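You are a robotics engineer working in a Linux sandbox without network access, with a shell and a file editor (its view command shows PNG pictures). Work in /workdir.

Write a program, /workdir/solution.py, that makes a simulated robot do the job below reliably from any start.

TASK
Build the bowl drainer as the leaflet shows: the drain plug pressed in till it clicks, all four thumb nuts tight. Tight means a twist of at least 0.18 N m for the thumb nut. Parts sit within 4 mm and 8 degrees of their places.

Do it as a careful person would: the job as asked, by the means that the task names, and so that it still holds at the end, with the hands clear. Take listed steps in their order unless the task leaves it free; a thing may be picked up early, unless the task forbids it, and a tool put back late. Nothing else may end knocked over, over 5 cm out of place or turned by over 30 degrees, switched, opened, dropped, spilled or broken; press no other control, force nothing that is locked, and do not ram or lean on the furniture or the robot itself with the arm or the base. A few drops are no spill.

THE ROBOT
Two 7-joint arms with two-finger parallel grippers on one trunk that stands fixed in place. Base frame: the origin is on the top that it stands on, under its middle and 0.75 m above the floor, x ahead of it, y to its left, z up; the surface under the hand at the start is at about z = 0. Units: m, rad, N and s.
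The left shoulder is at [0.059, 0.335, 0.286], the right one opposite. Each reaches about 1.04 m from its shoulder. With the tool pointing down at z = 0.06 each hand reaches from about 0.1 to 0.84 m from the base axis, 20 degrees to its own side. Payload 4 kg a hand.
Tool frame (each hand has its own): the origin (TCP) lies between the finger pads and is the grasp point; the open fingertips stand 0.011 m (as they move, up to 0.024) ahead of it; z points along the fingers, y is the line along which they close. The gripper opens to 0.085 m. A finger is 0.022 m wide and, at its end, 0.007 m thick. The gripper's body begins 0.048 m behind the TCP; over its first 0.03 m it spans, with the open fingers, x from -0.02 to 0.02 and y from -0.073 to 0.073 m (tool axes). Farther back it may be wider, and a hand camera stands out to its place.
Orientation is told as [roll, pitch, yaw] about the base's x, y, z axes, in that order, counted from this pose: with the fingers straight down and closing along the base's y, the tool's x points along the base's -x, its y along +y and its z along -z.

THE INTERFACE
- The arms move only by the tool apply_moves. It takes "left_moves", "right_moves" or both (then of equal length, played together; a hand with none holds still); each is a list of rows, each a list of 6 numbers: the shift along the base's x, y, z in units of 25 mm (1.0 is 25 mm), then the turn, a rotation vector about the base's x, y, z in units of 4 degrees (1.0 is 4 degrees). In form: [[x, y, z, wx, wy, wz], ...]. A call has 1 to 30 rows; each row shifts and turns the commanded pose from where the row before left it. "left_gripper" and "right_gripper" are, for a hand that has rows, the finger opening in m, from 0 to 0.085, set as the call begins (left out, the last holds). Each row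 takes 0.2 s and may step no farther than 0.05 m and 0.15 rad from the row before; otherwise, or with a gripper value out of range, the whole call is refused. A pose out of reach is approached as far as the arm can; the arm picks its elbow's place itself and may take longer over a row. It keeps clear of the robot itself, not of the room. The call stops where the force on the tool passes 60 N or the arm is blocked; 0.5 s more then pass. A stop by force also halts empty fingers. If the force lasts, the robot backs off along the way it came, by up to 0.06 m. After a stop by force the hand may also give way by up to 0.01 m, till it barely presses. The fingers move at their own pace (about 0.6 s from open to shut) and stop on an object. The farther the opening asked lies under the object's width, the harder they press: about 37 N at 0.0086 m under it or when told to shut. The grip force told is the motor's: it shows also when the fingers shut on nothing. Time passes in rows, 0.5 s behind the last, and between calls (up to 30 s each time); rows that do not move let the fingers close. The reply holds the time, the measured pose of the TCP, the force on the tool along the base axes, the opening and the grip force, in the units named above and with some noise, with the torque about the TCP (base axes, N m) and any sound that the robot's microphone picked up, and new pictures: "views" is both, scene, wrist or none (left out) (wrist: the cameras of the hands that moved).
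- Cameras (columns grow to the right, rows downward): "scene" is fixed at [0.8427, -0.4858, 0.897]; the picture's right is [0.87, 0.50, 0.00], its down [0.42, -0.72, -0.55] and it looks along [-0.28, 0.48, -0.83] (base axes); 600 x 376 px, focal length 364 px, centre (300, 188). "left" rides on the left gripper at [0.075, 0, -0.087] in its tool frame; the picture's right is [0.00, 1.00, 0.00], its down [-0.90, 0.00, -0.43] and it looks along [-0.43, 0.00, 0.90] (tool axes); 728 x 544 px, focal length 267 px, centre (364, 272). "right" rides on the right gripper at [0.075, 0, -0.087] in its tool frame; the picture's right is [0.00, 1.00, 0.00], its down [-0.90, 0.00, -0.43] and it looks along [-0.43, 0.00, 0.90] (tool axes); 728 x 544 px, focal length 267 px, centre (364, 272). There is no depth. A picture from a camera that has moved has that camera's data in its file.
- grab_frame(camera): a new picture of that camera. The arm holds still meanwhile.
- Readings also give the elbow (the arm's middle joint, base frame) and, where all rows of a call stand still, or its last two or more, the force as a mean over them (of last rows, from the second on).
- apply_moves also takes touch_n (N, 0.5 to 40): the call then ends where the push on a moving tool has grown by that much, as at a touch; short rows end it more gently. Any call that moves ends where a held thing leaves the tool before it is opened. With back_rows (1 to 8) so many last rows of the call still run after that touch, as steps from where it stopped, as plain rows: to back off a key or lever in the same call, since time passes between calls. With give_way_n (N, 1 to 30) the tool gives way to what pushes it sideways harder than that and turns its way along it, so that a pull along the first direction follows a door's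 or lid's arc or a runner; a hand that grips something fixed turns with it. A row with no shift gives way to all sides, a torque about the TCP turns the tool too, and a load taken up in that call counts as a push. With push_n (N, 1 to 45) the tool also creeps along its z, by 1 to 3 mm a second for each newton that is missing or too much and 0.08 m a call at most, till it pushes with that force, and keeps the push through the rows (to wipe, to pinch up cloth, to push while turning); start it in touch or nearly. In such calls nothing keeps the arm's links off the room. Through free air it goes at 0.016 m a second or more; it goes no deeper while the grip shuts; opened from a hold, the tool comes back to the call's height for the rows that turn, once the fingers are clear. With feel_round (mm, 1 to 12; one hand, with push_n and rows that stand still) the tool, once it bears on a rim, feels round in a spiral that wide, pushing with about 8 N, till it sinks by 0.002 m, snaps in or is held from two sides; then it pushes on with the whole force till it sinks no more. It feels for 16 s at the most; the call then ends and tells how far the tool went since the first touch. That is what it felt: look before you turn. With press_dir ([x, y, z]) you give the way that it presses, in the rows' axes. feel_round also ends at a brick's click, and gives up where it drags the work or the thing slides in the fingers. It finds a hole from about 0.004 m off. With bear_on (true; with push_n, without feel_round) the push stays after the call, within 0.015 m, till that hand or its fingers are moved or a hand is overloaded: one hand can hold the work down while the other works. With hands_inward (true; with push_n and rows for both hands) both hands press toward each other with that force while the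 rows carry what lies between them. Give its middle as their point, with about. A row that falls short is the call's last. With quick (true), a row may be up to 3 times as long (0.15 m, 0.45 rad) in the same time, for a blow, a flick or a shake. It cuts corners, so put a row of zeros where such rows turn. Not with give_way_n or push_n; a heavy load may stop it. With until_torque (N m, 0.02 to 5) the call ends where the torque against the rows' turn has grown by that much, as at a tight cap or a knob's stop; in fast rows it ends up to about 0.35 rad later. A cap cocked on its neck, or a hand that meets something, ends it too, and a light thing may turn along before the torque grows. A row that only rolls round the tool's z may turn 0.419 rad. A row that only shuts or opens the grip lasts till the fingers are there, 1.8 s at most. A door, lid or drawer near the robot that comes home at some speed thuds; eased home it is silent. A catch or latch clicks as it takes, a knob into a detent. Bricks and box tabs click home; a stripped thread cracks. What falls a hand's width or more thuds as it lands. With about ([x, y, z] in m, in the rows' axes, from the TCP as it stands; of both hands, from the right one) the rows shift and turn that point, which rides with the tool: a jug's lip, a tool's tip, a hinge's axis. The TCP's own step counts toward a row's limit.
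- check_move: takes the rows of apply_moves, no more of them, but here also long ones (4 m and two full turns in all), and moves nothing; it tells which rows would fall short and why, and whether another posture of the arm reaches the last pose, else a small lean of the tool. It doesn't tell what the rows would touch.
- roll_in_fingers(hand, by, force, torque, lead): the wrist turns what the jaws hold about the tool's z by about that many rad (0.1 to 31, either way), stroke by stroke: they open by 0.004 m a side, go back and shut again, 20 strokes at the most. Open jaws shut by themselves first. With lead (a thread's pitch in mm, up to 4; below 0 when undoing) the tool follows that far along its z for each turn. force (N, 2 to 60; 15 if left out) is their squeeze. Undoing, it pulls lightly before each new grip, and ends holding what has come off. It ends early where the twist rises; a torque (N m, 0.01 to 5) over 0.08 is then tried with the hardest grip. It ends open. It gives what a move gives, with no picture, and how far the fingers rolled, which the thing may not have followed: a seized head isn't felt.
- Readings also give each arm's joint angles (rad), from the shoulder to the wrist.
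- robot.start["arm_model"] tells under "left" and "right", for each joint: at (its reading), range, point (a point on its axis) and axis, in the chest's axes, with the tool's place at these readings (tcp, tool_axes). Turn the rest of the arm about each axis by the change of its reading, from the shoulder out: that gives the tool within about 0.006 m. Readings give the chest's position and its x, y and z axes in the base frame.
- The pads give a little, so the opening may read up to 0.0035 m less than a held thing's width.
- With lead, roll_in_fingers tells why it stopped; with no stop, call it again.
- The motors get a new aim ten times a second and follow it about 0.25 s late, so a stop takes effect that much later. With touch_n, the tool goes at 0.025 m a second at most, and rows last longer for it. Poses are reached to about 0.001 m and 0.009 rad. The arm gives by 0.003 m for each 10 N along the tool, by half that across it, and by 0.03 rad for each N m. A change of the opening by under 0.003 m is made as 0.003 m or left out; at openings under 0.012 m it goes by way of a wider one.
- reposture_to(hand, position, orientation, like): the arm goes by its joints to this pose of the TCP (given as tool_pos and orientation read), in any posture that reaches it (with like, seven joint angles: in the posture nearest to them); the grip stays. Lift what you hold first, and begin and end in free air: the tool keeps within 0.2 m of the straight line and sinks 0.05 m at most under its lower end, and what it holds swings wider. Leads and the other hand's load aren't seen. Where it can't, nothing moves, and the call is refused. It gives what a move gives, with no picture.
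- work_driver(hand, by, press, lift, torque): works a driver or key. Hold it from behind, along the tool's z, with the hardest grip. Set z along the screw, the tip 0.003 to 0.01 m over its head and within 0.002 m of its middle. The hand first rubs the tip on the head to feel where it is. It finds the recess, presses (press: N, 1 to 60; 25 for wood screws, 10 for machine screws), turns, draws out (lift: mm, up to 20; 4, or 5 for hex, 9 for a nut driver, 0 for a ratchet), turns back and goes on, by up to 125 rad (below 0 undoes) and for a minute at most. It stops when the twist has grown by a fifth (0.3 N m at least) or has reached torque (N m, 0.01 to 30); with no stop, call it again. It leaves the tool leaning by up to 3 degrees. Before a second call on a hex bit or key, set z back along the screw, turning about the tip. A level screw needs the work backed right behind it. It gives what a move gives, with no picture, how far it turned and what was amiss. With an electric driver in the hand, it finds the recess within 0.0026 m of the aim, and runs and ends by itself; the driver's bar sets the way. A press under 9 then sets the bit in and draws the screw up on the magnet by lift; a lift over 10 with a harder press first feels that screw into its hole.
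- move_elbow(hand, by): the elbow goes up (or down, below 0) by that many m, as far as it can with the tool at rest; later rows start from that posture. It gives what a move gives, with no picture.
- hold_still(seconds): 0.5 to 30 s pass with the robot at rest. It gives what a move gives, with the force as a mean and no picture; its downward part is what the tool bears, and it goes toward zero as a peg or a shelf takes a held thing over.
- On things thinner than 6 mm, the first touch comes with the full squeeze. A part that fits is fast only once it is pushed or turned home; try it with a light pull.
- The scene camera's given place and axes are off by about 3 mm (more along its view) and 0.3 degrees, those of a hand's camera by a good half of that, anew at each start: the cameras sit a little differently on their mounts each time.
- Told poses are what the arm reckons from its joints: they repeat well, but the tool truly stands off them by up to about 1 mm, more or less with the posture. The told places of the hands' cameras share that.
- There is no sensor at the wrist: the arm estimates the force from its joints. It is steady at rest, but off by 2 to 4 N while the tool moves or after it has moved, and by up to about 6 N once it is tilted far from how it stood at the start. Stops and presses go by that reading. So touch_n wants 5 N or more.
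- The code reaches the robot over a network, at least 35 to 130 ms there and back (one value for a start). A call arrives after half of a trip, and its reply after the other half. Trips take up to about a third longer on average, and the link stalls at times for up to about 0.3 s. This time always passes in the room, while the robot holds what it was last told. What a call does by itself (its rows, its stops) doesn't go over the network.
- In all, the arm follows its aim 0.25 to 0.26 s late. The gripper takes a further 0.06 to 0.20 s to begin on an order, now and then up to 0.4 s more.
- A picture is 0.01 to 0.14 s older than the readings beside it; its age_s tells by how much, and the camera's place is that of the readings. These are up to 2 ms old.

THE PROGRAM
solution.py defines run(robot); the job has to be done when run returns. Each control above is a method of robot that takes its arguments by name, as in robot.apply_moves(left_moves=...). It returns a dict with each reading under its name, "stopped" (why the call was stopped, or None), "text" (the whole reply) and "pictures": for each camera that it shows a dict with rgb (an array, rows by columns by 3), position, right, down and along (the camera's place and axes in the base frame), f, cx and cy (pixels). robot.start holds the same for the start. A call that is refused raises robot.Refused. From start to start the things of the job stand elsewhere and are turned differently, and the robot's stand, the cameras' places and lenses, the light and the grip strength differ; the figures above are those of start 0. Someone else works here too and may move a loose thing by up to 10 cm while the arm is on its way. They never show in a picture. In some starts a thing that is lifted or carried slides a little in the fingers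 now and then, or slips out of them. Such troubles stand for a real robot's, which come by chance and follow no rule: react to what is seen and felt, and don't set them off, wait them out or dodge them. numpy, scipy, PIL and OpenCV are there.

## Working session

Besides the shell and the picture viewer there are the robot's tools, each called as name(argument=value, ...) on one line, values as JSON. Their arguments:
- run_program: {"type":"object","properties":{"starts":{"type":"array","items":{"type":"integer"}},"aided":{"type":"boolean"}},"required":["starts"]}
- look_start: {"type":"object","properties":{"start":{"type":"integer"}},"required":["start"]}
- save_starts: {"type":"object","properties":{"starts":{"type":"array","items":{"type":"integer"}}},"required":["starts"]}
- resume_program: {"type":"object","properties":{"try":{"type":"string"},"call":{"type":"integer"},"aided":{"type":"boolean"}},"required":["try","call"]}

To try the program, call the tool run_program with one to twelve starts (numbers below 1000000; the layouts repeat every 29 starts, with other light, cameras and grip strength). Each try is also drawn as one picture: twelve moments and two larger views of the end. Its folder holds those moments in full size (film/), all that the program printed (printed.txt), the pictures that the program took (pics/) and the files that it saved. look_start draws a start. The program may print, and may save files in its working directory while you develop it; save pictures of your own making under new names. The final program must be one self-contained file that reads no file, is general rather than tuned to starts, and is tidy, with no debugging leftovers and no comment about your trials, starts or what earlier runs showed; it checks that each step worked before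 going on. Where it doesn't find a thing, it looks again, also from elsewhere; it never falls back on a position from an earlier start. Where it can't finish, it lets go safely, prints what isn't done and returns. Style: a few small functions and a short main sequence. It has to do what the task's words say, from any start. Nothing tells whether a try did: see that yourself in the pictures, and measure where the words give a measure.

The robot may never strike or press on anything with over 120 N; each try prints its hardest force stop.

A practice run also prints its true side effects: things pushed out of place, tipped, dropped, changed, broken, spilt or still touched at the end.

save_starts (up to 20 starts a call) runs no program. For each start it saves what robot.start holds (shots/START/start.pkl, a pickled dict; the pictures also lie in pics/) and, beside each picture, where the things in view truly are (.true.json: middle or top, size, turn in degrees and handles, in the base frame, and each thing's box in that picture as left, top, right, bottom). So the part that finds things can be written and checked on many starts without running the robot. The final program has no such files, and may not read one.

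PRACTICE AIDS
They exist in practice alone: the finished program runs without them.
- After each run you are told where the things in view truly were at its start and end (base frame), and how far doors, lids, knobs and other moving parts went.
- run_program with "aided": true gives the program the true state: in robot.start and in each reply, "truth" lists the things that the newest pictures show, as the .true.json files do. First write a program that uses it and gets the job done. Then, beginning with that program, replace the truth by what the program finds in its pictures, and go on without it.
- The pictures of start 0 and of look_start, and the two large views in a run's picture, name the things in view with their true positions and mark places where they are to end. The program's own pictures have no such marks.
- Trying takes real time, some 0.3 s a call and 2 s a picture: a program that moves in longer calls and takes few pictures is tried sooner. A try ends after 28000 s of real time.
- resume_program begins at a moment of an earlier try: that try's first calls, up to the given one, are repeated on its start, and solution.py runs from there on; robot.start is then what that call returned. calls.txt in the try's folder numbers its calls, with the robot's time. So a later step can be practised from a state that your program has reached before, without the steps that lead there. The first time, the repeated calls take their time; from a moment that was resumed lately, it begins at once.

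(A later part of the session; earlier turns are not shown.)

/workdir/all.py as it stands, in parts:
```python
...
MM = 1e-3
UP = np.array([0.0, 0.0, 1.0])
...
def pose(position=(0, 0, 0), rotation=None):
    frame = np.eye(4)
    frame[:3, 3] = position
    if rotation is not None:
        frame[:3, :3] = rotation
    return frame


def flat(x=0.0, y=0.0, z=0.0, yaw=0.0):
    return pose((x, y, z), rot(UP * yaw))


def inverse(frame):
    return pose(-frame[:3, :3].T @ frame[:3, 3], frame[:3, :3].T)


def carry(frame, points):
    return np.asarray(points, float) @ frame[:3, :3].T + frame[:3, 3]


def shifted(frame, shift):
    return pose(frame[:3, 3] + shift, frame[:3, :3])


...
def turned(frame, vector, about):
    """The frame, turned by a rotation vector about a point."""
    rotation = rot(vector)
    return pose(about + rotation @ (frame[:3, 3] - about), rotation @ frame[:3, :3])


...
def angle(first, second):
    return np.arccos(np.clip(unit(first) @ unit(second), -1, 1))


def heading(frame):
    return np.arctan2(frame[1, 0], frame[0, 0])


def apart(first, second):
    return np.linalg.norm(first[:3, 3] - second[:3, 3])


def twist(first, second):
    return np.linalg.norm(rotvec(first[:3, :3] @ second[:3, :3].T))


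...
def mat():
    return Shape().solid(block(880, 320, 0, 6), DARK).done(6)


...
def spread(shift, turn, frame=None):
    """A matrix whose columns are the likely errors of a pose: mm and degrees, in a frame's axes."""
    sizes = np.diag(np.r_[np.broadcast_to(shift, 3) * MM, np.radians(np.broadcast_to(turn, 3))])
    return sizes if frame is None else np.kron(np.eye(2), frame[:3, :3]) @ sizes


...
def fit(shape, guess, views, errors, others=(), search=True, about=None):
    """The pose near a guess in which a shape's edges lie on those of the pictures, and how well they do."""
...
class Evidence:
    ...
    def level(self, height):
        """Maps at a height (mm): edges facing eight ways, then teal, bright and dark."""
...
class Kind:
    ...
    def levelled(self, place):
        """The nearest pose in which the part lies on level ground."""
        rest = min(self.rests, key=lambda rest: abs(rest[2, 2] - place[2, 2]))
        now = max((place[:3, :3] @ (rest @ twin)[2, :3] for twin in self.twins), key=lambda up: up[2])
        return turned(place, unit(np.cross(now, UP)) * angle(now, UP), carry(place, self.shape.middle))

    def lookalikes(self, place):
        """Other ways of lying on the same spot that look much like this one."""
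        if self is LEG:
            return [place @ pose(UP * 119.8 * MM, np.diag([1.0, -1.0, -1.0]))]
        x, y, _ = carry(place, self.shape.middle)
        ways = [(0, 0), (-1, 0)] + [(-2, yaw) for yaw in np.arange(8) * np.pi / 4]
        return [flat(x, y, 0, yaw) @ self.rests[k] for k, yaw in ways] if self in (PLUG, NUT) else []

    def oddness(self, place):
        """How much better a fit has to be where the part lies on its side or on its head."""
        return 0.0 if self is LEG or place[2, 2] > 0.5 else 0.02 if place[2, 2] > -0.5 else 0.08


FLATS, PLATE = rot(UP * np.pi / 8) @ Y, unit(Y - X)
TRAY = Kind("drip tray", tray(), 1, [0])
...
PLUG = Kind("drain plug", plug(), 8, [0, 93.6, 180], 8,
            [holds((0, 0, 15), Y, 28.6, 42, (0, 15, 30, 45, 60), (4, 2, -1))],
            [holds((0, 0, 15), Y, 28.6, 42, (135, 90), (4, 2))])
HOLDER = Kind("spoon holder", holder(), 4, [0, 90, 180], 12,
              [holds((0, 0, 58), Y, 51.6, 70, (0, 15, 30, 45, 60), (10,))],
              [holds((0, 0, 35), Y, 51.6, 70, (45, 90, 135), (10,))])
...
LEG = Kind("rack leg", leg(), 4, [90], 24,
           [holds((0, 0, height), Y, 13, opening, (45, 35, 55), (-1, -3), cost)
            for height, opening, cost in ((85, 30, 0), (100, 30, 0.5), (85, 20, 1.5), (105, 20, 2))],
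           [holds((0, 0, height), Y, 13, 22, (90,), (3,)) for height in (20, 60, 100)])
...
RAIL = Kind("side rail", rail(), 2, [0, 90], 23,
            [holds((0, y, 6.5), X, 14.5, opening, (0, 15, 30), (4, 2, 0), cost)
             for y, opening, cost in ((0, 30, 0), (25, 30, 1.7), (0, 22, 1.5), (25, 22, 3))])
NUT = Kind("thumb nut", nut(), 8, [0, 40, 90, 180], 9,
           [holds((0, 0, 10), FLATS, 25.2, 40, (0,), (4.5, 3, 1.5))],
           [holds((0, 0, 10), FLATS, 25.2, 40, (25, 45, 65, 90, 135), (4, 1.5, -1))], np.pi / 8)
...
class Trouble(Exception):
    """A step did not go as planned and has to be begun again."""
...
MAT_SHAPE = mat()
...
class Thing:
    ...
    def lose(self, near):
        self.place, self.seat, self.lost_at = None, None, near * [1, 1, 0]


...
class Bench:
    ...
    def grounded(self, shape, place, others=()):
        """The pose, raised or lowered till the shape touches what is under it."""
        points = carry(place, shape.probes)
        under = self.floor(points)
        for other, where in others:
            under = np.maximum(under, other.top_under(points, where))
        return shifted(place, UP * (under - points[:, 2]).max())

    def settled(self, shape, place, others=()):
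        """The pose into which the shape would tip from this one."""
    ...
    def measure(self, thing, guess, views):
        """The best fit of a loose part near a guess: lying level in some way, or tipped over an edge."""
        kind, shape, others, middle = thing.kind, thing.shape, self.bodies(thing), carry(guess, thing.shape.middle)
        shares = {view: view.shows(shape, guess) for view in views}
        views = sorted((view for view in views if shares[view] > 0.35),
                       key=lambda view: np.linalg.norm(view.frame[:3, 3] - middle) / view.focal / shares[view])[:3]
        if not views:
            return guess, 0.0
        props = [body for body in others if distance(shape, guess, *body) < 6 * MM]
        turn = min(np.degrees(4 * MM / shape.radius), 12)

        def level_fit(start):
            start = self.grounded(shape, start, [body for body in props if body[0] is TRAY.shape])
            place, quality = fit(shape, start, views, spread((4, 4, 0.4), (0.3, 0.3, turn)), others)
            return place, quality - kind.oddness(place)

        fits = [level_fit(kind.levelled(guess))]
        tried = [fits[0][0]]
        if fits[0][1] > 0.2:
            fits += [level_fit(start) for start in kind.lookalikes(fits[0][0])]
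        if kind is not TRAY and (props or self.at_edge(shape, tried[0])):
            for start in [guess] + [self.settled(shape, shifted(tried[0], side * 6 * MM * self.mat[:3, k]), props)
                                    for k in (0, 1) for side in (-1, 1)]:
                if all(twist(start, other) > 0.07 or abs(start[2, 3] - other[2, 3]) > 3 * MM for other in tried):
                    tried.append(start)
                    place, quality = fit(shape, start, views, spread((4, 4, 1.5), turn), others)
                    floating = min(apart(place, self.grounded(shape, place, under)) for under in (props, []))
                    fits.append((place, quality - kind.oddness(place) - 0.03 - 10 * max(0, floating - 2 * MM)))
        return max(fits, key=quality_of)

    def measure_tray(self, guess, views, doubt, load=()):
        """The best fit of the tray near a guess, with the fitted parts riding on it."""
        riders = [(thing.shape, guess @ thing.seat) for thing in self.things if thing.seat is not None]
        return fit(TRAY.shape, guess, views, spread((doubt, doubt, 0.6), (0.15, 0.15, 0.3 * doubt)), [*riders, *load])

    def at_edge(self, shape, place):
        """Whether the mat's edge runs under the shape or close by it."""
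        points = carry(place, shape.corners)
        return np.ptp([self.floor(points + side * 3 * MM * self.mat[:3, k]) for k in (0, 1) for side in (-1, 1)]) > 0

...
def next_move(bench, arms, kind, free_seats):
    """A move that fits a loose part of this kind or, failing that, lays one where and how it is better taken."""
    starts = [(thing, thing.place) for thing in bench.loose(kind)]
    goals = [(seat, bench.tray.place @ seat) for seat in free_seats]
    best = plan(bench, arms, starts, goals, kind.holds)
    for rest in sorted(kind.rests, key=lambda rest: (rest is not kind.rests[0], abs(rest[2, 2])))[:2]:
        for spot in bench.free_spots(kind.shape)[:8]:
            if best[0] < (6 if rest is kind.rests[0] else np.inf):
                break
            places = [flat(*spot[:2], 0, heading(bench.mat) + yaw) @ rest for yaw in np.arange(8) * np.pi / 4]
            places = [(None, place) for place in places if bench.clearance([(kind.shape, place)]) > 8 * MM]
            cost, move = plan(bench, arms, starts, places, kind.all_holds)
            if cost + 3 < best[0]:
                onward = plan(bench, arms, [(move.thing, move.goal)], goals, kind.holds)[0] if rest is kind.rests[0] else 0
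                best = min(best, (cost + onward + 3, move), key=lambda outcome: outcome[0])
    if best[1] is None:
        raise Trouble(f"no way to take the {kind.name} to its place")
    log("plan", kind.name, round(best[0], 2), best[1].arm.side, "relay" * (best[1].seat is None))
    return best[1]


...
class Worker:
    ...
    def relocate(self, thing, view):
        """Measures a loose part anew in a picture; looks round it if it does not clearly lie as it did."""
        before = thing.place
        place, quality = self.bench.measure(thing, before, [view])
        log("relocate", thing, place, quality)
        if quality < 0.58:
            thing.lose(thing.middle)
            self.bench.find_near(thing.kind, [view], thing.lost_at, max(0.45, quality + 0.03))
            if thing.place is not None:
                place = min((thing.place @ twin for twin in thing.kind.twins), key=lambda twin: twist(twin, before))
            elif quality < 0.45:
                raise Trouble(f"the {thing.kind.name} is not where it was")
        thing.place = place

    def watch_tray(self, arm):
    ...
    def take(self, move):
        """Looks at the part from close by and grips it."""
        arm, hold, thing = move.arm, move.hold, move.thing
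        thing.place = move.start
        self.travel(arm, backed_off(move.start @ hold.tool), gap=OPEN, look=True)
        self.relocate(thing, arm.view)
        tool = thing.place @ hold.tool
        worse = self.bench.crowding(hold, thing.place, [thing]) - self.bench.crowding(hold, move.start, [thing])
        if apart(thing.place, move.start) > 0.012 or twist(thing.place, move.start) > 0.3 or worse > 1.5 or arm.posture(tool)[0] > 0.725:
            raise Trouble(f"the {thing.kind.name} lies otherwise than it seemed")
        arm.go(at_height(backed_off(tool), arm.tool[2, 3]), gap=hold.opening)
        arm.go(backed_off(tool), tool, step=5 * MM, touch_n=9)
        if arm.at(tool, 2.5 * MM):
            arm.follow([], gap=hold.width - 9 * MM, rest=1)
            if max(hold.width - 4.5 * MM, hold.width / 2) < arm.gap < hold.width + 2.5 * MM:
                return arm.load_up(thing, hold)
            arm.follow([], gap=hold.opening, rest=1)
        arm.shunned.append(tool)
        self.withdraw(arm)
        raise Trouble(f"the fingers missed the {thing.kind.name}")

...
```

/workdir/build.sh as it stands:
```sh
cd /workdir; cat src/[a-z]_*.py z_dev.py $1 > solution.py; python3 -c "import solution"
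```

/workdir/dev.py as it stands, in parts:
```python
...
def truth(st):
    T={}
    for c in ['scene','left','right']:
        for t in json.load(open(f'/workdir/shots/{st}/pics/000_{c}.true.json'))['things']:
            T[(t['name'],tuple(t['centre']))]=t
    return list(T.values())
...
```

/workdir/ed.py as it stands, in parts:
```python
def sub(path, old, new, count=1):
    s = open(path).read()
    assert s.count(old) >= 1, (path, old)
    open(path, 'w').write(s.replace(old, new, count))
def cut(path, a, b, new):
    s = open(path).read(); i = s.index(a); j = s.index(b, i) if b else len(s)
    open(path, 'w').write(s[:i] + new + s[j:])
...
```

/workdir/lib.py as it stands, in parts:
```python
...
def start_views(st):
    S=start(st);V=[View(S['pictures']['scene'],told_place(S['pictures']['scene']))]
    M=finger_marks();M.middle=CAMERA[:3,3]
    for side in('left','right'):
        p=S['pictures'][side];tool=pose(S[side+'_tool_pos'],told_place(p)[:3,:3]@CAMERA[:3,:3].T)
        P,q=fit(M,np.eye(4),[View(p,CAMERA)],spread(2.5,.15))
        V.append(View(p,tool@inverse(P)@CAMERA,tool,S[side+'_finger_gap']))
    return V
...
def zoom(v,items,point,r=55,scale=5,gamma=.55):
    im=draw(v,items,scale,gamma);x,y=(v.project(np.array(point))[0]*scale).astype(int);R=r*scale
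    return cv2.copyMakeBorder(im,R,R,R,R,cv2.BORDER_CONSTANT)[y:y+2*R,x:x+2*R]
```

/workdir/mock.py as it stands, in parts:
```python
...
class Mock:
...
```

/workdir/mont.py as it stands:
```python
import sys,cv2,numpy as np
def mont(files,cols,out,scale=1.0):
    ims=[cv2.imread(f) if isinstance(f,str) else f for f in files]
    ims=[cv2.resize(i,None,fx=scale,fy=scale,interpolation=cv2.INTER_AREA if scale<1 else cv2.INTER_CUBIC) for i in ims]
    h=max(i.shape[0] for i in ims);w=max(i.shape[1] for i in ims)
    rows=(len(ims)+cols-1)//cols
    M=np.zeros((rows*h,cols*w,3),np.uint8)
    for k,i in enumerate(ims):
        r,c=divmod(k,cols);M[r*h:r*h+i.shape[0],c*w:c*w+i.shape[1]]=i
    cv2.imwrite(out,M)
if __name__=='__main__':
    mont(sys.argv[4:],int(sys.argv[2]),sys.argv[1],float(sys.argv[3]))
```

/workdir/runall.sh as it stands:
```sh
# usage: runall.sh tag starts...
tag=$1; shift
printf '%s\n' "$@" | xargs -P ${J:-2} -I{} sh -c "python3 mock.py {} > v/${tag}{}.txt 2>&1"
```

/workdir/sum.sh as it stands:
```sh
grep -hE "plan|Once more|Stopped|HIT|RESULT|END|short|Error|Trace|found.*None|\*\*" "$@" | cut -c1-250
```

```bash
cd /workdir && cat ed.py && python3 - <<'E'
from ed import *
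sub(K,'''        if self is LEG:
            return [place @ pose(UP * 119.8 * MM, np.diag([1.0, -1.0, -1.0]))]
        x, y, _ = carry(place, self.shape.middle)
        ways = [(0, 0), (-1, 0)] + [(-2, yaw) for yaw in np.arange(8) * np.pi / 4]
''','''        if self in (LEG, HOLDER):
            return [place @ pose(UP * self.shape.solids[0][1][:, 2].max(), np.diag([1.0, -1.0, -1.0]))]
        if self is RAIL:
            return [turned(place, place[:3, 1] * np.pi / 2, carry(place, self.shape.middle))]
        x, y, _ = carry(place, self.shape.middle)
        ways = [(0, 0), (0, np.pi / 8), (-1, 0)] + [(-2, yaw) for yaw in np.arange(8) * np.pi / 4]
''')
sub(W,'''            if thing.place is not None:
                place = min((thing.place @ twin for twin in thing.kind.twins), key=lambda twin: twist(twin, before))
            elif quality < 0.45:
                raise Trouble(f"the {thing.kind.name} is not where it was")
        thing.place = place
''','''            if thing.place is not None:
                place = thing.place
            elif quality < 0.45:
                raise Trouble(f"the {thing.kind.name} is not where it was")
        thing.place = min((place @ twin for twin in thing.kind.twins), key=lambda twin: twist(twin, before))
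''')
E
sh build.sh; python3 - <<'E'
from lib import *
import mock
for t in truth(4): print(t['name'],np.round(np.array(t['centre'])*1000),t['yaw'],t['tilt'])
m=mock.Mock(4)
for th in m.B.things:
    if th.kind is mock.RAIL: print(carry(inverse(m.B.mat),th.middle), np.degrees(angle(th.place[:3,2],UP)), np.degrees(heading(inverse(m.B.mat)@th.place)))
E
```

```text
def sub(path, old, new, count=1):
    s = open(path).read()
    assert s.count(old) >= 1, (path, old)
    open(path, 'w').write(s.replace(old, new, count))
def cut(path, a, b, new):
    s = open(path).read(); i = s.index(a); j = s.index(b, i) if b else len(s)
    open(path, 'w').write(s[:i] + new + s[j:])
W='src/j_work.py'; H='src/h_world.py'; K='src/f_kinds.py'; A='src/g_arm.py'; P='src/i_plan.py'; Z='z_dev.py'; M='mock.py'; V='src/d_view.py'; F='src/e_find.py'; C='src/c_parts.py'
drip tray [468. -98.  21.] 135.0 0
wire hoop [291.  16.  40.] 131.0 0
wire hoop [256.  51.  40.] 135.0 0
wire hoop [221.  86.  40.] 139.0 0
rack leg [ 781. -255.   13.] -39.0 90
rack leg [ 817. -220.   13.] -39.0 90
rack leg [652. -95.  13.] -39.0 90
rack leg [686. -61.  13.] -39.0 90
wire shelf [ 680. -324.   12.] 136.0 0
side rail [512.  45.  13.] -137.0 0
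side rail [561. 133.   7.] 44.0 0
spoon holder [378. 149.  41.] -108.0 0
cross divider [272. 182.  48.] 103.0 0
drain plug [402. 276.  17.] 48.0 0
thumb nut [206. 207.  14.] 44.0 0
thumb nut [249. 318.  10.] 45.0 30
[ 0.1 -0.1  0. ] 0.00011459665254114654 88.00000000000001
[ 0.1 -0.2  0. ] 0.00011459665254114654 -91.0
```

```bash
cd /workdir && cat lib.py; ls shots/4 shots/4/pics
```

```text
import os,sys
os.environ['OMP_NUM_THREADS']='1';os.environ['OPENBLAS_NUM_THREADS']='1'
import glob
exec(compile(''.join(open(f).read() for f in sorted(glob.glob('/workdir/src/[a-z]_*.py'))),'/workdir/all.py','exec'))
open('/workdir/all.py','w').write(''.join(open(f).read() for f in sorted(glob.glob('/workdir/src/[a-z]_*.py'))))
cv2.setNumThreads(1)
from dev import *
from mont import mont
def draw(v,items,scale=2,gamma=1):
    im=cv2.resize((255*(v.image[:,:,::-1].clip(0,255)/255)**gamma).astype('u1'),None,fx=scale,fy=scale,interpolation=cv2.INTER_CUBIC)
    for sh,T in items:
        e=v.edges(sh,T,[(m,U) for m,U in items if U is not T],3000)
        for p in e.pixels: cv2.circle(im,tuple(((p+.5)*scale*8-4).astype(int)),5,(0,0,255),-1,shift=3)
    return im
def start_views(st):
    S=start(st);V=[View(S['pictures']['scene'],told_place(S['pictures']['scene']))]
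    M=finger_marks();M.middle=CAMERA[:3,3]
    for side in('left','right'):
        p=S['pictures'][side];tool=pose(S[side+'_tool_pos'],told_place(p)[:3,:3]@CAMERA[:3,:3].T)
        P,q=fit(M,np.eye(4),[View(p,CAMERA)],spread(2.5,.15))
        V.append(View(p,tool@inverse(P)@CAMERA,tool,S[side+'_finger_gap']))
    return V
def log(*a): print(*a)
_mounts={}
def run_view(run,name,gap=.085):
    side=name.split('_')[1]
    if (run,side) not in _mounts: _mounts[run,side]=Arm.calibrate(load_pic(f'/workdir/runs/{run}/pics/000_{side}.png'))
    p=load_pic(f'/workdir/runs/{run}/pics/{name}.png');tool=told_place(p)@inverse(CAMERA)
    return View(p,tool@_mounts[run,side],tool,gap)
def zoom(v,items,point,r=55,scale=5,gamma=.55):
    im=draw(v,items,scale,gamma);x,y=(v.project(np.array(point))[0]*scale).astype(int);R=r*scale
    return cv2.copyMakeBorder(im,R,R,R,R,cv2.BORDER_CONSTANT)[y:y+2*R,x:x+2*R]
shots/4:
pics
start.pkl

shots/4/pics:
000_left.json
000_left.png
000_left.true.json
000_right.json
000_right.png
000_right.true.json
000_scene.json
000_scene.png
000_scene.true.json
```

```bash
cd /workdir && python3 - <<'E'
from lib import *
import mock
m=mock.Mock(4)
V=start_views(4)
items=[(t.shape,t.place) for t in m.B.things if t.kind is mock.RAIL]+[(MAT_SHAPE,m.B.mat)]
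ims=[zoom(v,[],[.561,.133,.007],r=60,scale=5) for v in V[:2]]+[zoom(v,items,[.561,.133,.007],r=60,scale=5) for v in V[:2]]
cv2.imwrite('v/a.png',np.vstack([np.hstack(ims[:2]),np.hstack(ims[2:])]))
E
```

```text
(no output)
```

View /workdir/v/a.png

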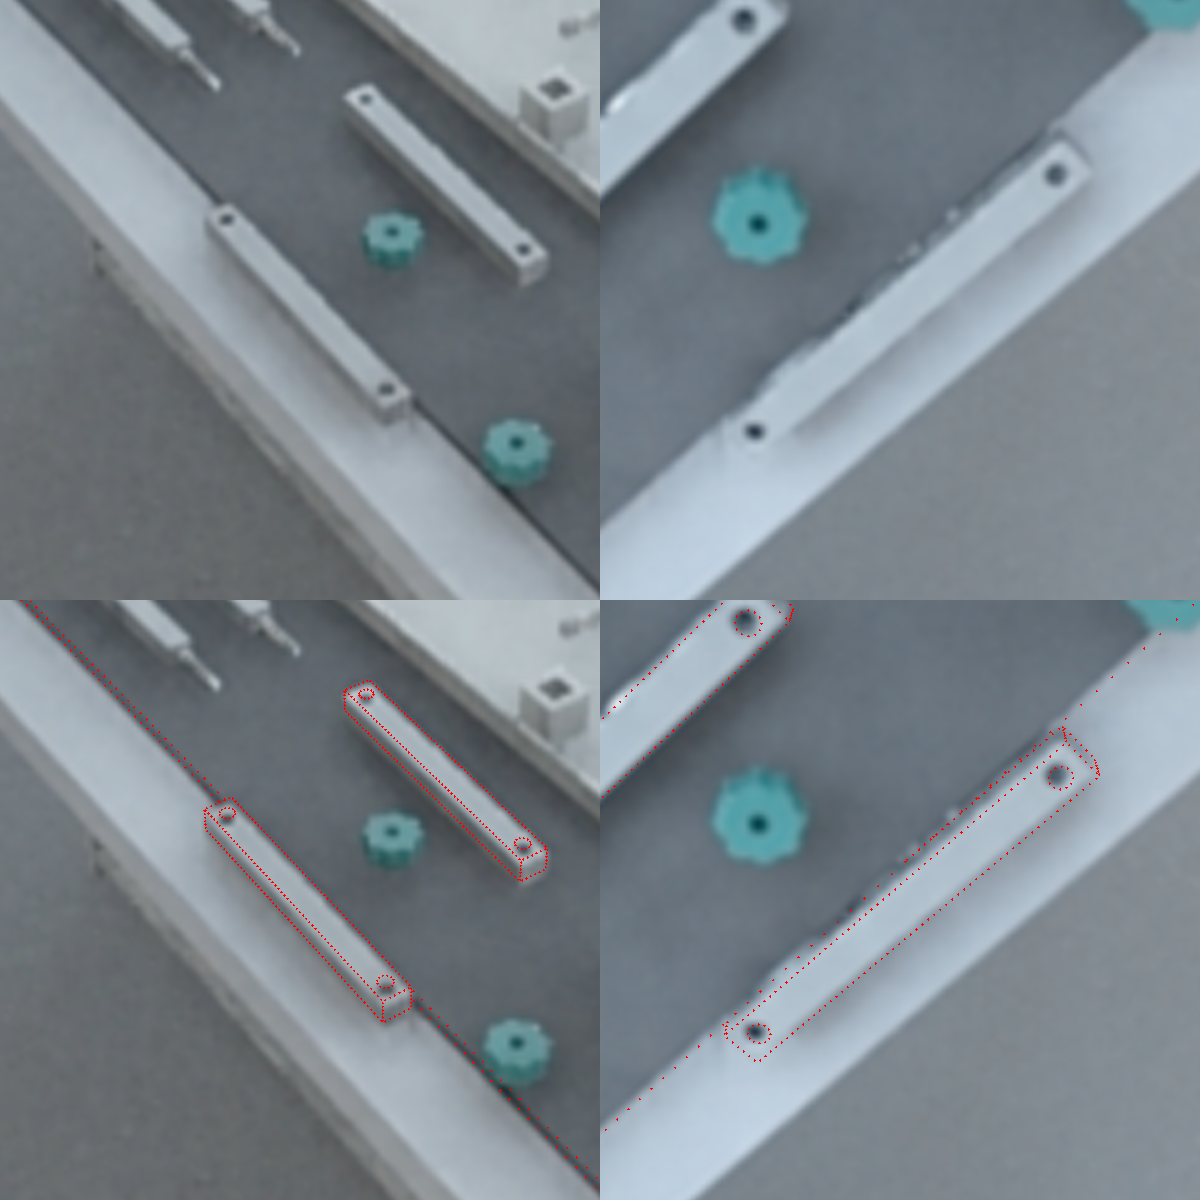

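```bash
cd /workdir && python3 - <<'E'
from ed import *
cut(H,'''        fits = [level_fit(kind.levelled(guess))]''','''    def measure_tray''','''        def or_tipped(level, *starts):
            fits, tried = [level], [level[0]]
            if kind is not TRAY and (props or self.at_edge(shape, level[0])):
                for start in [*starts] + [self.settled(shape, shifted(level[0], side * 6 * MM * self.mat[:3, k]), props)
                                          for k in (0, 1) for side in (-1, 1)]:
                    if all(twist(start, other) > 0.07 or abs(start[2, 3] - other[2, 3]) > 3 * MM for other in tried):
                        tried.append(start)
                        place, quality = fit(shape, start, views, spread((4, 4, 1.5), turn), others)
                        floating = min(apart(place, self.grounded(shape, place, under)) for under in (props, []))
                        fits += [(place, quality - kind.oddness(place) - 0.03 - 10 * max(0, floating - 2 * MM))]
                        fits += [level_fit(kind.levelled(place))] * int(twist(place, kind.levelled(place)) < 0.15)
            return max(fits, key=quality_of)

        best = or_tipped(level_fit(kind.levelled(guess)), guess)
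        rival = max(map(level_fit, kind.lookalikes(best[0]) if best[1] > 0.2 else []), key=quality_of, default=best)
        return or_tipped(rival) if rival[1] > best[1] else best

''')
sub(H,'''                        fits += [(place, quality - kind.oddness(place) - 0.03 - 10 * max(0, floating - 2 * MM))]
                        fits += [level_fit(kind.levelled(place))] * int(twist(place, kind.levelled(place)) < 0.15)
''','''                        fits.append((place, quality - kind.oddness(place) - 0.03 - 10 * max(0, floating - 2 * MM)))
                        if twist(place, kind.levelled(place)) < 0.15:
                            fits.append(level_fit(kind.levelled(place)))
''')
sub(K,"(0, 15, 30), (4, 2, 0), cost)","(0, 15, 30), (4, 2, 0, -2), cost)")
sub(P,'''    if best[1] is None:
        raise''','''    if best[1] is None:
        for thing, _ in starts:
            thing.lose(thing.middle)
        raise''')
E
sh build.sh; timeout 570 sh runall.sh q 15 17 6 4; sh sum.sh v/q15.txt v/q17.txt v/q6.txt v/q4.txt | grep -v "plan.*[0-3]\.[0-9]* \(right\|left\) $"
```

```text
   plan rack leg 4.08 right 
Once more, as no way to take the side rail to its place.
Once more, as no way to take the side rail to its place.
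Once more, as no way to take the side rail to its place.
Once more, as no way to take the side rail to its place.
Once more, as no way to take the side rail to its place.
Once more, as no way to take the side rail to its place.
Once more, as no way to take the side rail to its place.
Once more, as no way to take the side rail to its place.
Once more, as no way to take the side rail to its place.
Once more, as no way to take the side rail to its place.
Once more, as no way to take the side rail to its place.
Once more, as no way to take the side rail to its place.
Once more, as no way to take the side rail to its place.
Once more, as no way to take the side rail to its place.
Stopped, as the same step went wrong too often. Not fitted: side rail, thumb nut.
END real 108 in calls 29 calls 151 pics 66
RESULT 15 sim 261 real 108 unseated ['side rail', 'side rail', 'thumb nut', 'thumb nut', 'thumb nut', 'thumb nut'] hits Counter()
Once more, as the drain plug lies otherwise than it seemed.
   plan drain plug 6.92 right relay
Once more, as no way to take the side rail to its place.
Once more, as no way to take the side rail to its place.
Once more, as no way to take the side rail to its place.
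Once more, as no way to take the side rail to its place.
Once more, as no way to take the side rail to its place.
Once more, as no way to take the side rail to its place.
Once more, as no way to take the side rail to its place.
Once more, as no way to take the side rail to its place.
Once more, as no way to take the side rail to its place.
Once more, as no way to take the side rail to its place.
Once more, as no way to take the side rail to its place.
Once more, as no way to take the side rail to its place.
Once more, as no way to take the side rail to its place.
Once more, as no way to take the side rail to its place.
Stopped, as the same step went wrong too often. Not fitted: side rail, thumb nut.
END real 105 in calls 25 calls 160 pics 69
RESULT 17 sim 282 real 105 unseated ['side rail', 'side rail', 'thumb nut', 'thumb nut', 'thumb nut', 'thumb nut'] hits Counter()
   plan drain plug 3.47 right relay
Once more, as the spoon holder lies otherwise than it seemed.
   plan spoon holder 8.79 left relay
Once more, as the spoon holder lies otherwise than it seemed.
Once more, as the spoon holder lies otherwise than it seemed.
   plan spoon holder 8.73 left relay
Once more, as the spoon holder lies otherwise than it seemed.
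Once more, as the spoon holder lies otherwise than it seemed.
   plan spoon holder 8.76 left relay
Once more, as the spoon holder lies otherwise than it seemed.
Once more, as the spoon holder lies otherwise than it seemed.
   plan spoon holder 8.75 left relay
Once more, as the spoon holder lies otherwise than it seemed.
Once more, as the spoon holder lies otherwise than it seemed.
   plan spoon holder 8.75 left relay
Once more, as the spoon holder lies otherwise than it seemed.
Once more, as the spoon holder lies otherwise than it seemed.
Stopped, as the same step went wrong too often. Not fitted: spoon holder, cross divider, rack leg, wire shelf, side rail, thumb nut.
END real 82 in calls 20 calls 83 pics 37
RESULT 6 sim 216 real 82 unseated ['wire shelf', 'spoon holder', 'rack leg', 'rack leg', 'rack leg', 'rack leg', 'side rail', 'side rail', 'thumb nut', 'thumb nut', 'thumb nut', 'thumb nut', 'cross divider'] hits Counter()
   found side rail None 
Once more, as the drain plug lies otherwise than it seemed.
Once more, as the drain plug lies otherwise than it seemed.
** HIT load-thing
** HIT load-thing
** HIT load-thing
** HIT load-thing
** HIT load-thing
** HIT load-thing
** HIT load-thing
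** HIT load-thing
** HIT load-thing
Once more, as the side rail does not go in.
Once more, as the side rail lies otherwise than it seemed.
Once more, as no way to take the side rail to its place.
Once more, as no way to take the side rail to its place.
Once more, as no way to take the side rail to its place.
Once more, as no way to take the side rail to its place.
Once more, as no way to take the side rail to its place.
Once more, as no way to take the side rail to its place.
Once more, as no way to take the side rail to its place.
Once more, as no way to take the side rail to its place.
Once more, as no way to take the side rail to its place.
Once more, as no way to take the side rail to its place.
Once more, as no way to take the side rail to its place.
Stopped, as the same step went wrong too often. Not fitted: side rail, thumb nut.
END real 151 in calls 36 calls 184 pics 81
RESULT 4 sim 251 real 151 unseated ['side rail', 'thumb nut', 'thumb nut', 'thumb nut', 'thumb nut'] hits Counter({'load-thing(touch)': 9})
```

```bash
cd /workdir && grep -E "find spoon|found spoon|relocate spoon" v/q6.txt | cut -c1-200 | head;  grep -E "find side|found side|relocate side" v/q15.txt v/q4.txt | cut -c1-250 | head -20; grep -E "find drain|found drain|relocate drain" v/q4.txt v/q17.txt | cut -c1-250
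```

```text
   find spoon holder [(0.49, [700, 345, 32], 90), (0.85, [696, 344, 39], 9)]
   found spoon holder [695.9 344.   38.9] err [-0.1  0.   0.1] tilt 9/9
   relocate spoon holder q0.86 d[11.6 -0.1 68.6] r[-176.7  -15.7   29.7] err [-0.1  0.1  0.2] tilt 170/9
   relocate spoon holder q0.87 d[-13.   -1.  -68.5] r[  15.1 -178.3   -1.6] err [-0.7 -0.5  0.1] tilt 11/9
   relocate spoon holder q0.86 d[12.9  1.  68.4] r[-175.7  -15.7   31.4] err [-0.   0.   0.1] tilt 170/9
   relocate spoon holder q0.86 d[-12.5   1.1 -68. ] r[  15.6 -178.4   -4.2] err [-0.6  0.5  0.5] tilt 10/9
   relocate spoon holder q0.87 d[12.5 -1.1 68. ] r[175.5  15.6 -30.5] err [-0.  -0.1  0. ] tilt 171/9
   relocate spoon holder q0.88 d[-12.4  -1.  -68.5] r[  15.3 -178.4   -1. ] err [-0.6 -0.5 -0. ] tilt 10/9
   relocate spoon holder q0.86 d[12.3  1.  68.5] r[-176.3  -15.5   30.7] err [-0.1 -0.2  0. ] tilt 171/9
   relocate spoon holder q0.86 d[-10.    1.1 -68.6] r[-15.3 178.1   3.3] err [0.6 0.6 0.1] tilt 8/9
v/q15.txt:   find side rail [(0.73, [617, 8, 13], 180), (0.76, [583, -25, 13], 180)]
v/q15.txt:   found side rail [617.    8.   12.5] err [0.  0.  0.1] tilt 180/0
v/q15.txt:   found side rail [583.1 -25.   12.6] err [ 0.1 -0.   0.2] tilt 180/0
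v/q15.txt:   find side rail [(0.83, [617, 8, 13], 180), (0.74, [583, -25, 13], 180), (0.37, [609, 83, 8], 83), (0.42, [592, 99, 8], 83), (0.37, [652, 39, 8], 83), (0.35, [726, -35, 8], 96), (0.36, [675, 17, 8], 83), (0.35, [690, 1, 8], 96)]
v/q15.txt:   find side rail [(0.74, [617, 8, 13], 180), (0.8, [583, -25, 13], 180), (0.4, [536, 155, 7], 90), (0.42, [555, 136, 13], 90), (0.42, [573, 118, 13], 90), (0.43, [605, 86, 7], 90), (0.43, [654, 37, 13], 90), (0.43, [711, -20, 13], 90)]
v/q15.txt:   find side rail [(0.83, [617, 8, 13], 180), (0.74, [583, -25, 13], 180), (0.37, [609, 82, 8], 82), (0.43, [590, 101, 8], 83), (0.36, [722, -30, 8], 97), (0.4, [609, 82, 11], 84), (0.38, [631, 61, 9], 85)]
v/q15.txt:   find side rail [(0.74, [617, 8, 13], 180), (0.8, [583, -25, 12], 180), (0.41, [541, 150, 13], 90), (0.43, [571, 120, 13], 90)]
v/q15.txt:   find side rail [(0.83, [617, 8, 13], 180), (0.75, [583, -25, 13], 180), (0.37, [610, 81, 8], 82), (0.43, [592, 100, 8], 83), (0.37, [625, 66, 8], 83), (0.33, [724, -33, 8], 96), (0.34, [725, -33, 8], 96)]
v/q15.txt:   find side rail [(0.74, [617, 8, 13], 180), (0.8, [583, -25, 13], 180), (0.41, [541, 150, 13], 90), (0.42, [556, 135, 7], 90), (0.42, [573, 118, 13], 90)]
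v/q15.txt:   find side rail [(0.83, [617, 8, 13], 180), (0.75, [583, -25, 13], 180), (0.38, [607, 84, 8], 82), (0.43, [590, 101, 8], 83), (0.36, [721, -30, 8], 97), (0.4, [609, 82, 11], 84), (0.38, [641, 50, 9], 85)]
v/q15.txt:   find side rail [(0.74, [617, 8, 13], 180), (0.8, [583, -25, 12], 180), (0.41, [537, 154, 7], 90), (0.42, [555, 136, 13], 90), (0.42, [563, 128, 13], 90), (0.42, [573, 118, 13], 90), (0.43, [586, 105, 13], 90), (0.42, [647, 44, 7], 90)]
v/q15.txt:   find side rail [(0.83, [617, 8, 13], 180), (0.75, [583, -25, 13], 180), (0.37, [611, 80, 8], 83), (0.43, [592, 100, 8], 83), (0.34, [722, -31, 8], 96), (0.37, [666, 26, 8], 84), (0.35, [699, -8, 8], 85)]
v/q15.txt:   find side rail [(0.74, [617, 8, 13], 180), (0.8, [583, -25, 13], 180), (0.41, [541, 150, 13], 90), (0.42, [571, 120, 13], 90), (0.43, [584, 107, 7], 90), (0.43, [654, 37, 13], 90), (0.43, [685, 6, 13], 90)]
v/q15.txt:   find side rail [(0.83, [617, 8, 13], 180), (0.75, [583, -25, 13], 180), (0.38, [608, 83, 8], 83), (0.43, [592, 99, 8], 83), (0.34, [722, -31, 8], 96), (0.35, [690, 1, 8], 85)]
v/q15.txt:   find side rail [(0.74, [617, 8, 13], 180), (0.8, [583, -25, 13], 180), (0.4, [541, 150, 13], 90), (0.42, [573, 118, 13], 90), (0.43, [654, 37, 13], 90), (0.41, [743, -52, 7], 90)]
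v/q15.txt:   find side rail [(0.83, [617, 8, 13], 180), (0.75, [583, -25, 13], 180), (0.37, [612, 79, 8], 82), (0.42, [592, 100, 8], 83), (0.34, [722, -30, 8], 96), (0.36, [694, -3, 8], 84), (0.39, [612, 79, 10], 84)]
v/q4.txt:   find side rail [(0.77, [512, 45, 13], 180), (0.38, [562, 127, 14], 90), (0.4, [551, 139, 13], 90)]
v/q4.txt:   find side rail [(0.38, [562, 127, 14], 90), (0.4, [551, 139, 13], 90)]
v/q4.txt:   found side rail None 
v/q4.txt:   found side rail [512.1  45.   12.6] err [ 0.1 -0.   0.2] tilt 180/0
v/q4.txt:   find drain plug [(0.88, [402, 276, 16], 0)]
v/q4.txt:   found drain plug [401.8 275.8  16.4] err [-0.2 -0.2 -0. ] tilt 0/0
v/q4.txt:   relocate drain plug q0.83 d[0.1 0.  0. ] r[ -0.   -0.  -22.4] err [-0.1 -0.1 -0. ] tilt 0/0
v/q4.txt:   relocate drain plug q0.82 d[0. 0. 0.] r[ -0.   -0.  -66.4] err [-0.1 -0.1 -0. ] tilt 0/0
v/q4.txt:   relocate drain plug q0.83 d[-0.1 -0.  -0. ] r[ -0.   -0.  -45.8] err [-0.1 -0.1 -0. ] tilt 0/0
v/q17.txt:   find drain plug [(0.65, [258, 209, 11], 0), (0.65, [258, 209, 11], 0), (0.65, [258, 209, 11], 0), (0.35, [821, -404, 21], 94)]
v/q17.txt:   found drain plug [257.9 209.2  10.6] err [-2.1  2.2 -3.7] tilt 0/94
v/q17.txt:   relocate drain plug q0.68 d[ 9.2 -9.9 14.7] r[  41.5 -105.6  -99.2] err [ 0.  -0.1 -0.1] tilt 94/94
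v/q17.txt:   relocate drain plug q0.83 d[ 0.3 -0.3 -0.1] r[-0.  -0.  -0.1] err [ 0.4 -0.4 -0.1] tilt 94/94
v/q17.txt:   relocate drain plug q0.84 d[-0.1  0.  -0. ] r[0.  0.  0.2] err [ 0.  -0.1 -0. ] tilt 0/0
```

```bash
cd /workdir && python3 - <<'E'
from ed import *
cut(K,'''        if self is RAIL:''','''    def oddness''','''        x, y, _ = carry(place, self.shape.middle)
        if self is RAIL:
            return [flat(x, y, 0, np.arctan2(-place[0, 1], place[1, 1])) @ rest for rest in self.rests]
        ways = [(0, 0), (0, np.pi / 8), (-1, 0)] + [(-2, yaw) for yaw in np.arange(8) * np.pi / 4]
        return [flat(x, y, 0, yaw) @ self.rests[k] for k, yaw in ways] if self in (PLUG, NUT) else []

''')
cut(K,'''        """How much better a fit has to be''','''

FLATS''','''        """How much better a fit has to be where the part is tipped, or lies on its side or on its head."""
        tipped, on_head = 0.03 * (twist(place, self.levelled(place)) > 0.04), 0.13 if self is HOLDER else 0.08
        return tipped + (0.0 if self is LEG or place[2, 2] > 0.5 else 0.02 if place[2, 2] > -0.5 else on_head)
''')
sub(H,"kind.oddness(place) - 0.03 - 10 *","kind.oddness(place) - 0.01 - 10 *")
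sub(H,"if rival[1] > best[1] else best","if rival[1] > best[1] + 0.01 else best")
sub(W,"twist(thing.place, move.start) > 0.3 or","twist(thing.place, move.start) > 0.42 or")
E
sh build.sh; timeout 570 sh runall.sh q 15 17 6 4; sh sum.sh v/q15.txt v/q17.txt v/q6.txt v/q4.txt | grep -v "plan.*[0-3]\.[0-9]* \(right\|left\) $"
```

```text
** HIT load-thing
** HIT load-thing
** HIT load-thing
   plan rack leg 4.08 right 
END real 95 in calls 32 calls 257 pics 74
RESULT 15 sim 583 real 95 unseated [] hits Counter({'load-thing(touch)': 3})
Once more, as the drain plug lies otherwise than it seemed.
   plan drain plug 6.92 right relay
** HIT load-thing
** HIT load-thing
** HIT load-thing
   plan thumb nut 4.69 left relay
END real 102 in calls 36 calls 280 pics 79
RESULT 17 sim 652 real 102 unseated [] hits Counter({'load-thing(touch)': 3})
   plan drain plug 3.47 right relay
   plan thumb nut 8.25 left relay
** HIT hand-ground
END real 94 in calls 35 calls 275 pics 77
RESULT 6 sim 685 real 94 unseated [] hits Counter({'hand-ground(touch)': 1})
Once more, as no way to take the side rail to its place.
   plan side rail 5.05 right 
Once more, as the side rail lies otherwise than it seemed.
Once more, as no way to take the side rail to its place.
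   plan side rail 5.01 right 
Once more, as the side rail is not where it was.
   plan side rail 6.48 right 
Once more, as the side rail lies otherwise than it seemed.
Once more, as no way to take the side rail to its place.
   plan side rail 6.32 right 
** HIT load-thing
** HIT load-thing
** HIT load-thing
   plan thumb nut 4.72 right relay
END real 115 in calls 35 calls 291 pics 83
RESULT 4 sim 723 real 115 unseated [] hits Counter({'load-thing(touch)': 3})
```

```bash
cd /workdir && grep -B12 -A14 -m1 "HIT load-thing" v/q15.txt | cut -c1-220; echo; grep -E "find side|found side|relocate side|plan side|Once" v/q4.txt | cut -c1-250 | head -40; grep -B8 -A4 "HIT hand-ground" v/q6.txt | cut -c1-200
```

```text
#103 t172.0 [0.6+0.1s] apply {'right_moves': 30, 'right_gripper': 0.085}  
#104 t174.3 [0.0+1.0s] apply {'right_moves': 6, 'right_gripper': 0.085, 'views': 'wrist'}  
   relocate rack leg q0.82 d[-0.2 -0.2  0.1] r[-0.2  0.1  0.1] err [-0. -0.  0.] tilt 90/90
#105 t175.6 [0.1+0.0s] apply {'right_moves': 1, 'right_gripper': 0.03}  
#106 t177.8 [0.0+0.1s] apply {'right_moves': 8, 'touch_n': 9}  
#107 t179.1 [0.0+0.0s] apply {'right_moves': 1, 'right_gripper': 0.004}  
#108 t185.7 [0.1+0.1s] apply {'right_moves': 30}  
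#109 t187.1 [0.0+0.4s] apply {'right_moves': 4, 'views': 'wrist'}  
   load q0.61 d[ 1.1 -0.1 -0.7] r[ 0.   0.6 -0.1] err [-0.3  0.3 -0.3] tilt 1/0
   load q0.59 d[ 1.4 -0.1 -1.1] r[ 0.   1.2 -0.1] err [-0.   0.1 -0.3] tilt 1/0
   tray drip tray q0.85 d[-0.2 -0.4 -0.2] r[0. 0. 0.] err [-0.  -0.3 -0. ] tilt 0/0
#110 t188.1 [0.1+0.0s] apply {'right_moves': 2}  
** HIT load-thing
#111 t189.3 [0.0+0.0s] apply {'right_moves': 11, 'touch_n': 7} touch 
   lowered d[ 0.   0.  23.5] r[-0. -0.  0.] F [0 0 0] M [0 0 0] gap 13.0 j7 0.77
** HIT load-thing
#112 t180.1 [0.0+0.0s] apply {'right_moves': 3, 'push_n': 15, 'feel_round': 4}  
   felt d[ 0.   0.  23.5] r[-0. -0.  0.] F [0 0 0] M [0 0 0] gap 13.0 j7 0.77
** HIT load-thing
#113 t170.9 [0.0+0.0s] apply {'right_moves': 5, 'push_n': 15}  
   pressed d[ 0.   0.  23.5] r[-0. -0.  0.] F [0 0 0] M [0 0 0] gap 13.0 j7 0.77
#114 t172.1 [0.0+0.0s] apply {'right_moves': 3}  
#115 t173.9 [0.0+0.4s] apply {'right_moves': 6, 'views': 'wrist'}  
   load q0.62 d[ 0.1 -0.1  0.1] r[ 0.1  0.  -0.1] err [ 0.  -0.  -0.1] tilt 1/1
   load q0.61 d[ 5.8 -0.   4.6] r[-0.1 -0.9 -0.1] err [-1.4  1.5 -7.4] tilt 2/1
   tray drip tray q0.86 d[-0.2 -0.   0.1] r[0. 0. 0.] err [-0.2 -0.3  0.1] tilt 0/0
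#116 t174.9 [0.1+0.0s] apply {'right_moves': 2}  

   find side rail [(0.85, [512, 45, 13], 0), (0.55, [562, 134, 7], 8), (0.4, [551, 139, 13], 90)]
   find side rail [(0.55, [562, 134, 7], 8), (0.4, [551, 139, 13], 90)]
   found side rail [561.7 133.6   6.7] err [0.7 0.6 0.3] tilt 8/0
   found side rail [512.1  45.   12.6] err [ 0.1 -0.   0.2] tilt 0/0
   plan side rail 1.46 right 
   relocate side rail q0.86 d[ 0.2 -0.3 -0.2] r[-0.1 -0.   0.1] err [ 0.3 -0.3 -0. ] tilt 0/0
Once more, as no way to take the side rail to its place.
   find side rail [(0.44, [569, 125, 7], 90), (0.57, [561, 134, 6], 6), (0.4, [462, 228, 13], 90), (0.42, [582, 110, 13], 90), (0.36, [477, 213, 7], 94), (0.41, [596, 95, 13], 90)]
   plan side rail 5.05 right 
   relocate side rail q0.48 d[10.6 -7.2  7.3] r[ 59.4 -59.8   1.7] err [  7.  -10.9   0.8] tilt 90/0
   find side rail [(0.47, [595, 95, 7], 90), (0.48, [568, 122, 7], 90), (0.45, [560, 132, 6], 2)]
Once more, as the side rail lies otherwise than it seemed.
Once more, as no way to take the side rail to its place.
   find side rail [(0.36, [565, 125, 13], 90), (0.45, [550, 140, 13], 90), (0.39, [462, 227, 13], 90), (0.41, [581, 113, 8], 93), (0.57, [561, 134, 7], 6), (0.38, [656, 34, 8], 85)]
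   plan side rail 5.01 right 
   relocate side rail q0.44 d[-2.2 -2.5  5.7] r[-3.4  5.2  1.4] err [-1.3 -1.3  5.8] tilt 0/0
   find side rail [(0.46, [568, 122, 7], 90), (0.46, [601, 89, 7], 90), (0.45, [550, 140, 7], 90), (0.44, [560, 132, 6], 3)]
Once more, as the side rail is not where it was.
   find side rail [(0.45, [569, 125, 7], 90), (0.39, [553, 137, 13], 90), (0.58, [561, 134, 6], 6), (0.37, [463, 228, 13], 90), (0.43, [579, 114, 14], 94), (0.41, [595, 96, 13], 90)]
   plan side rail 6.48 right 
   relocate side rail q0.53 d[-2.1 -2.1  0.2] r[-3.7  5.3  1.4] err [-1.1 -0.9 -0.1] tilt 0/0
   find side rail [(0.56, [560, 130, 13], 92), (0.42, [607, 83, 7], 90), (0.52, [560, 131, 12], 0), (0.45, [569, 122, 7], 90)]
Once more, as the side rail lies otherwise than it seemed.
Once more, as no way to take the side rail to its place.
   find side rail [(0.38, [566, 125, 14], 92), (0.57, [561, 134, 6], 7), (0.37, [462, 228, 8], 85), (0.39, [583, 108, 13], 90), (0.35, [656, 34, 7], 85), (0.4, [594, 99, 8], 87)]
   plan side rail 6.32 right 
   relocate side rail q0.58 d[-0.4 -0.5 -0. ] r[-1.2  3.1  0.3] err [ 0.3  0.4 -0.1] tilt 4/0
   relocate thumb nut q0.84 d[-0.1 -0.6 -0. ] r[-0.1  0.   2.4] err [-0.3 -0.2 -0.1] tilt 90/90
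#241 t564.9 [0.3+0.0s] apply {'left_moves': 1, 'left_gripper': 0.04}  
#242 t566.5 [0.0+0.0s] apply {'left_moves': 5, 'touch_n': 9}  
#243 t567.8 [0.0+0.0s] apply {'left_moves': 1, 'left_gripper': 0.0162}  
#244 t574.4 [0.1+0.1s] apply {'left_moves': 30}  
#245 t576.0 [0.0+1.3s] apply {'left_moves': 5, 'views': 'wrist'}  
   load q0.92 d[-0.  0.  0.] r[0.  0.  0.3] err [-0.1 -0.2 -0.3] tilt 0/1
   load q0.92 d[-0.2 -0.   0.5] r[0.1 0.3 0.4] err [-0.1 -0.4 -0.7] tilt 1/1
** HIT hand-ground
#246 t578.2 [0.1+0.1s] apply {'left_moves': 8, 'touch_n': 6} touch 
#247 t579.5 [0.0+0.1s] apply {'left_moves': 1, 'left_gripper': 0.035}  
#248 t582.5 [0.0+0.1s] apply {'left_moves': 12}  
===== thumb nut real 90 call 248
```

```bash
cd /workdir && sh build.sh && (J=1 nohup sh runall.sh r 0 1 2 3 5 7 8 9 10 11 12 13 14 16 18 19 20 21 22 23 24 25 26 27 28 > /dev/null 2>&1 &) ; sleep 1; echo ok
```

```text
ok
```

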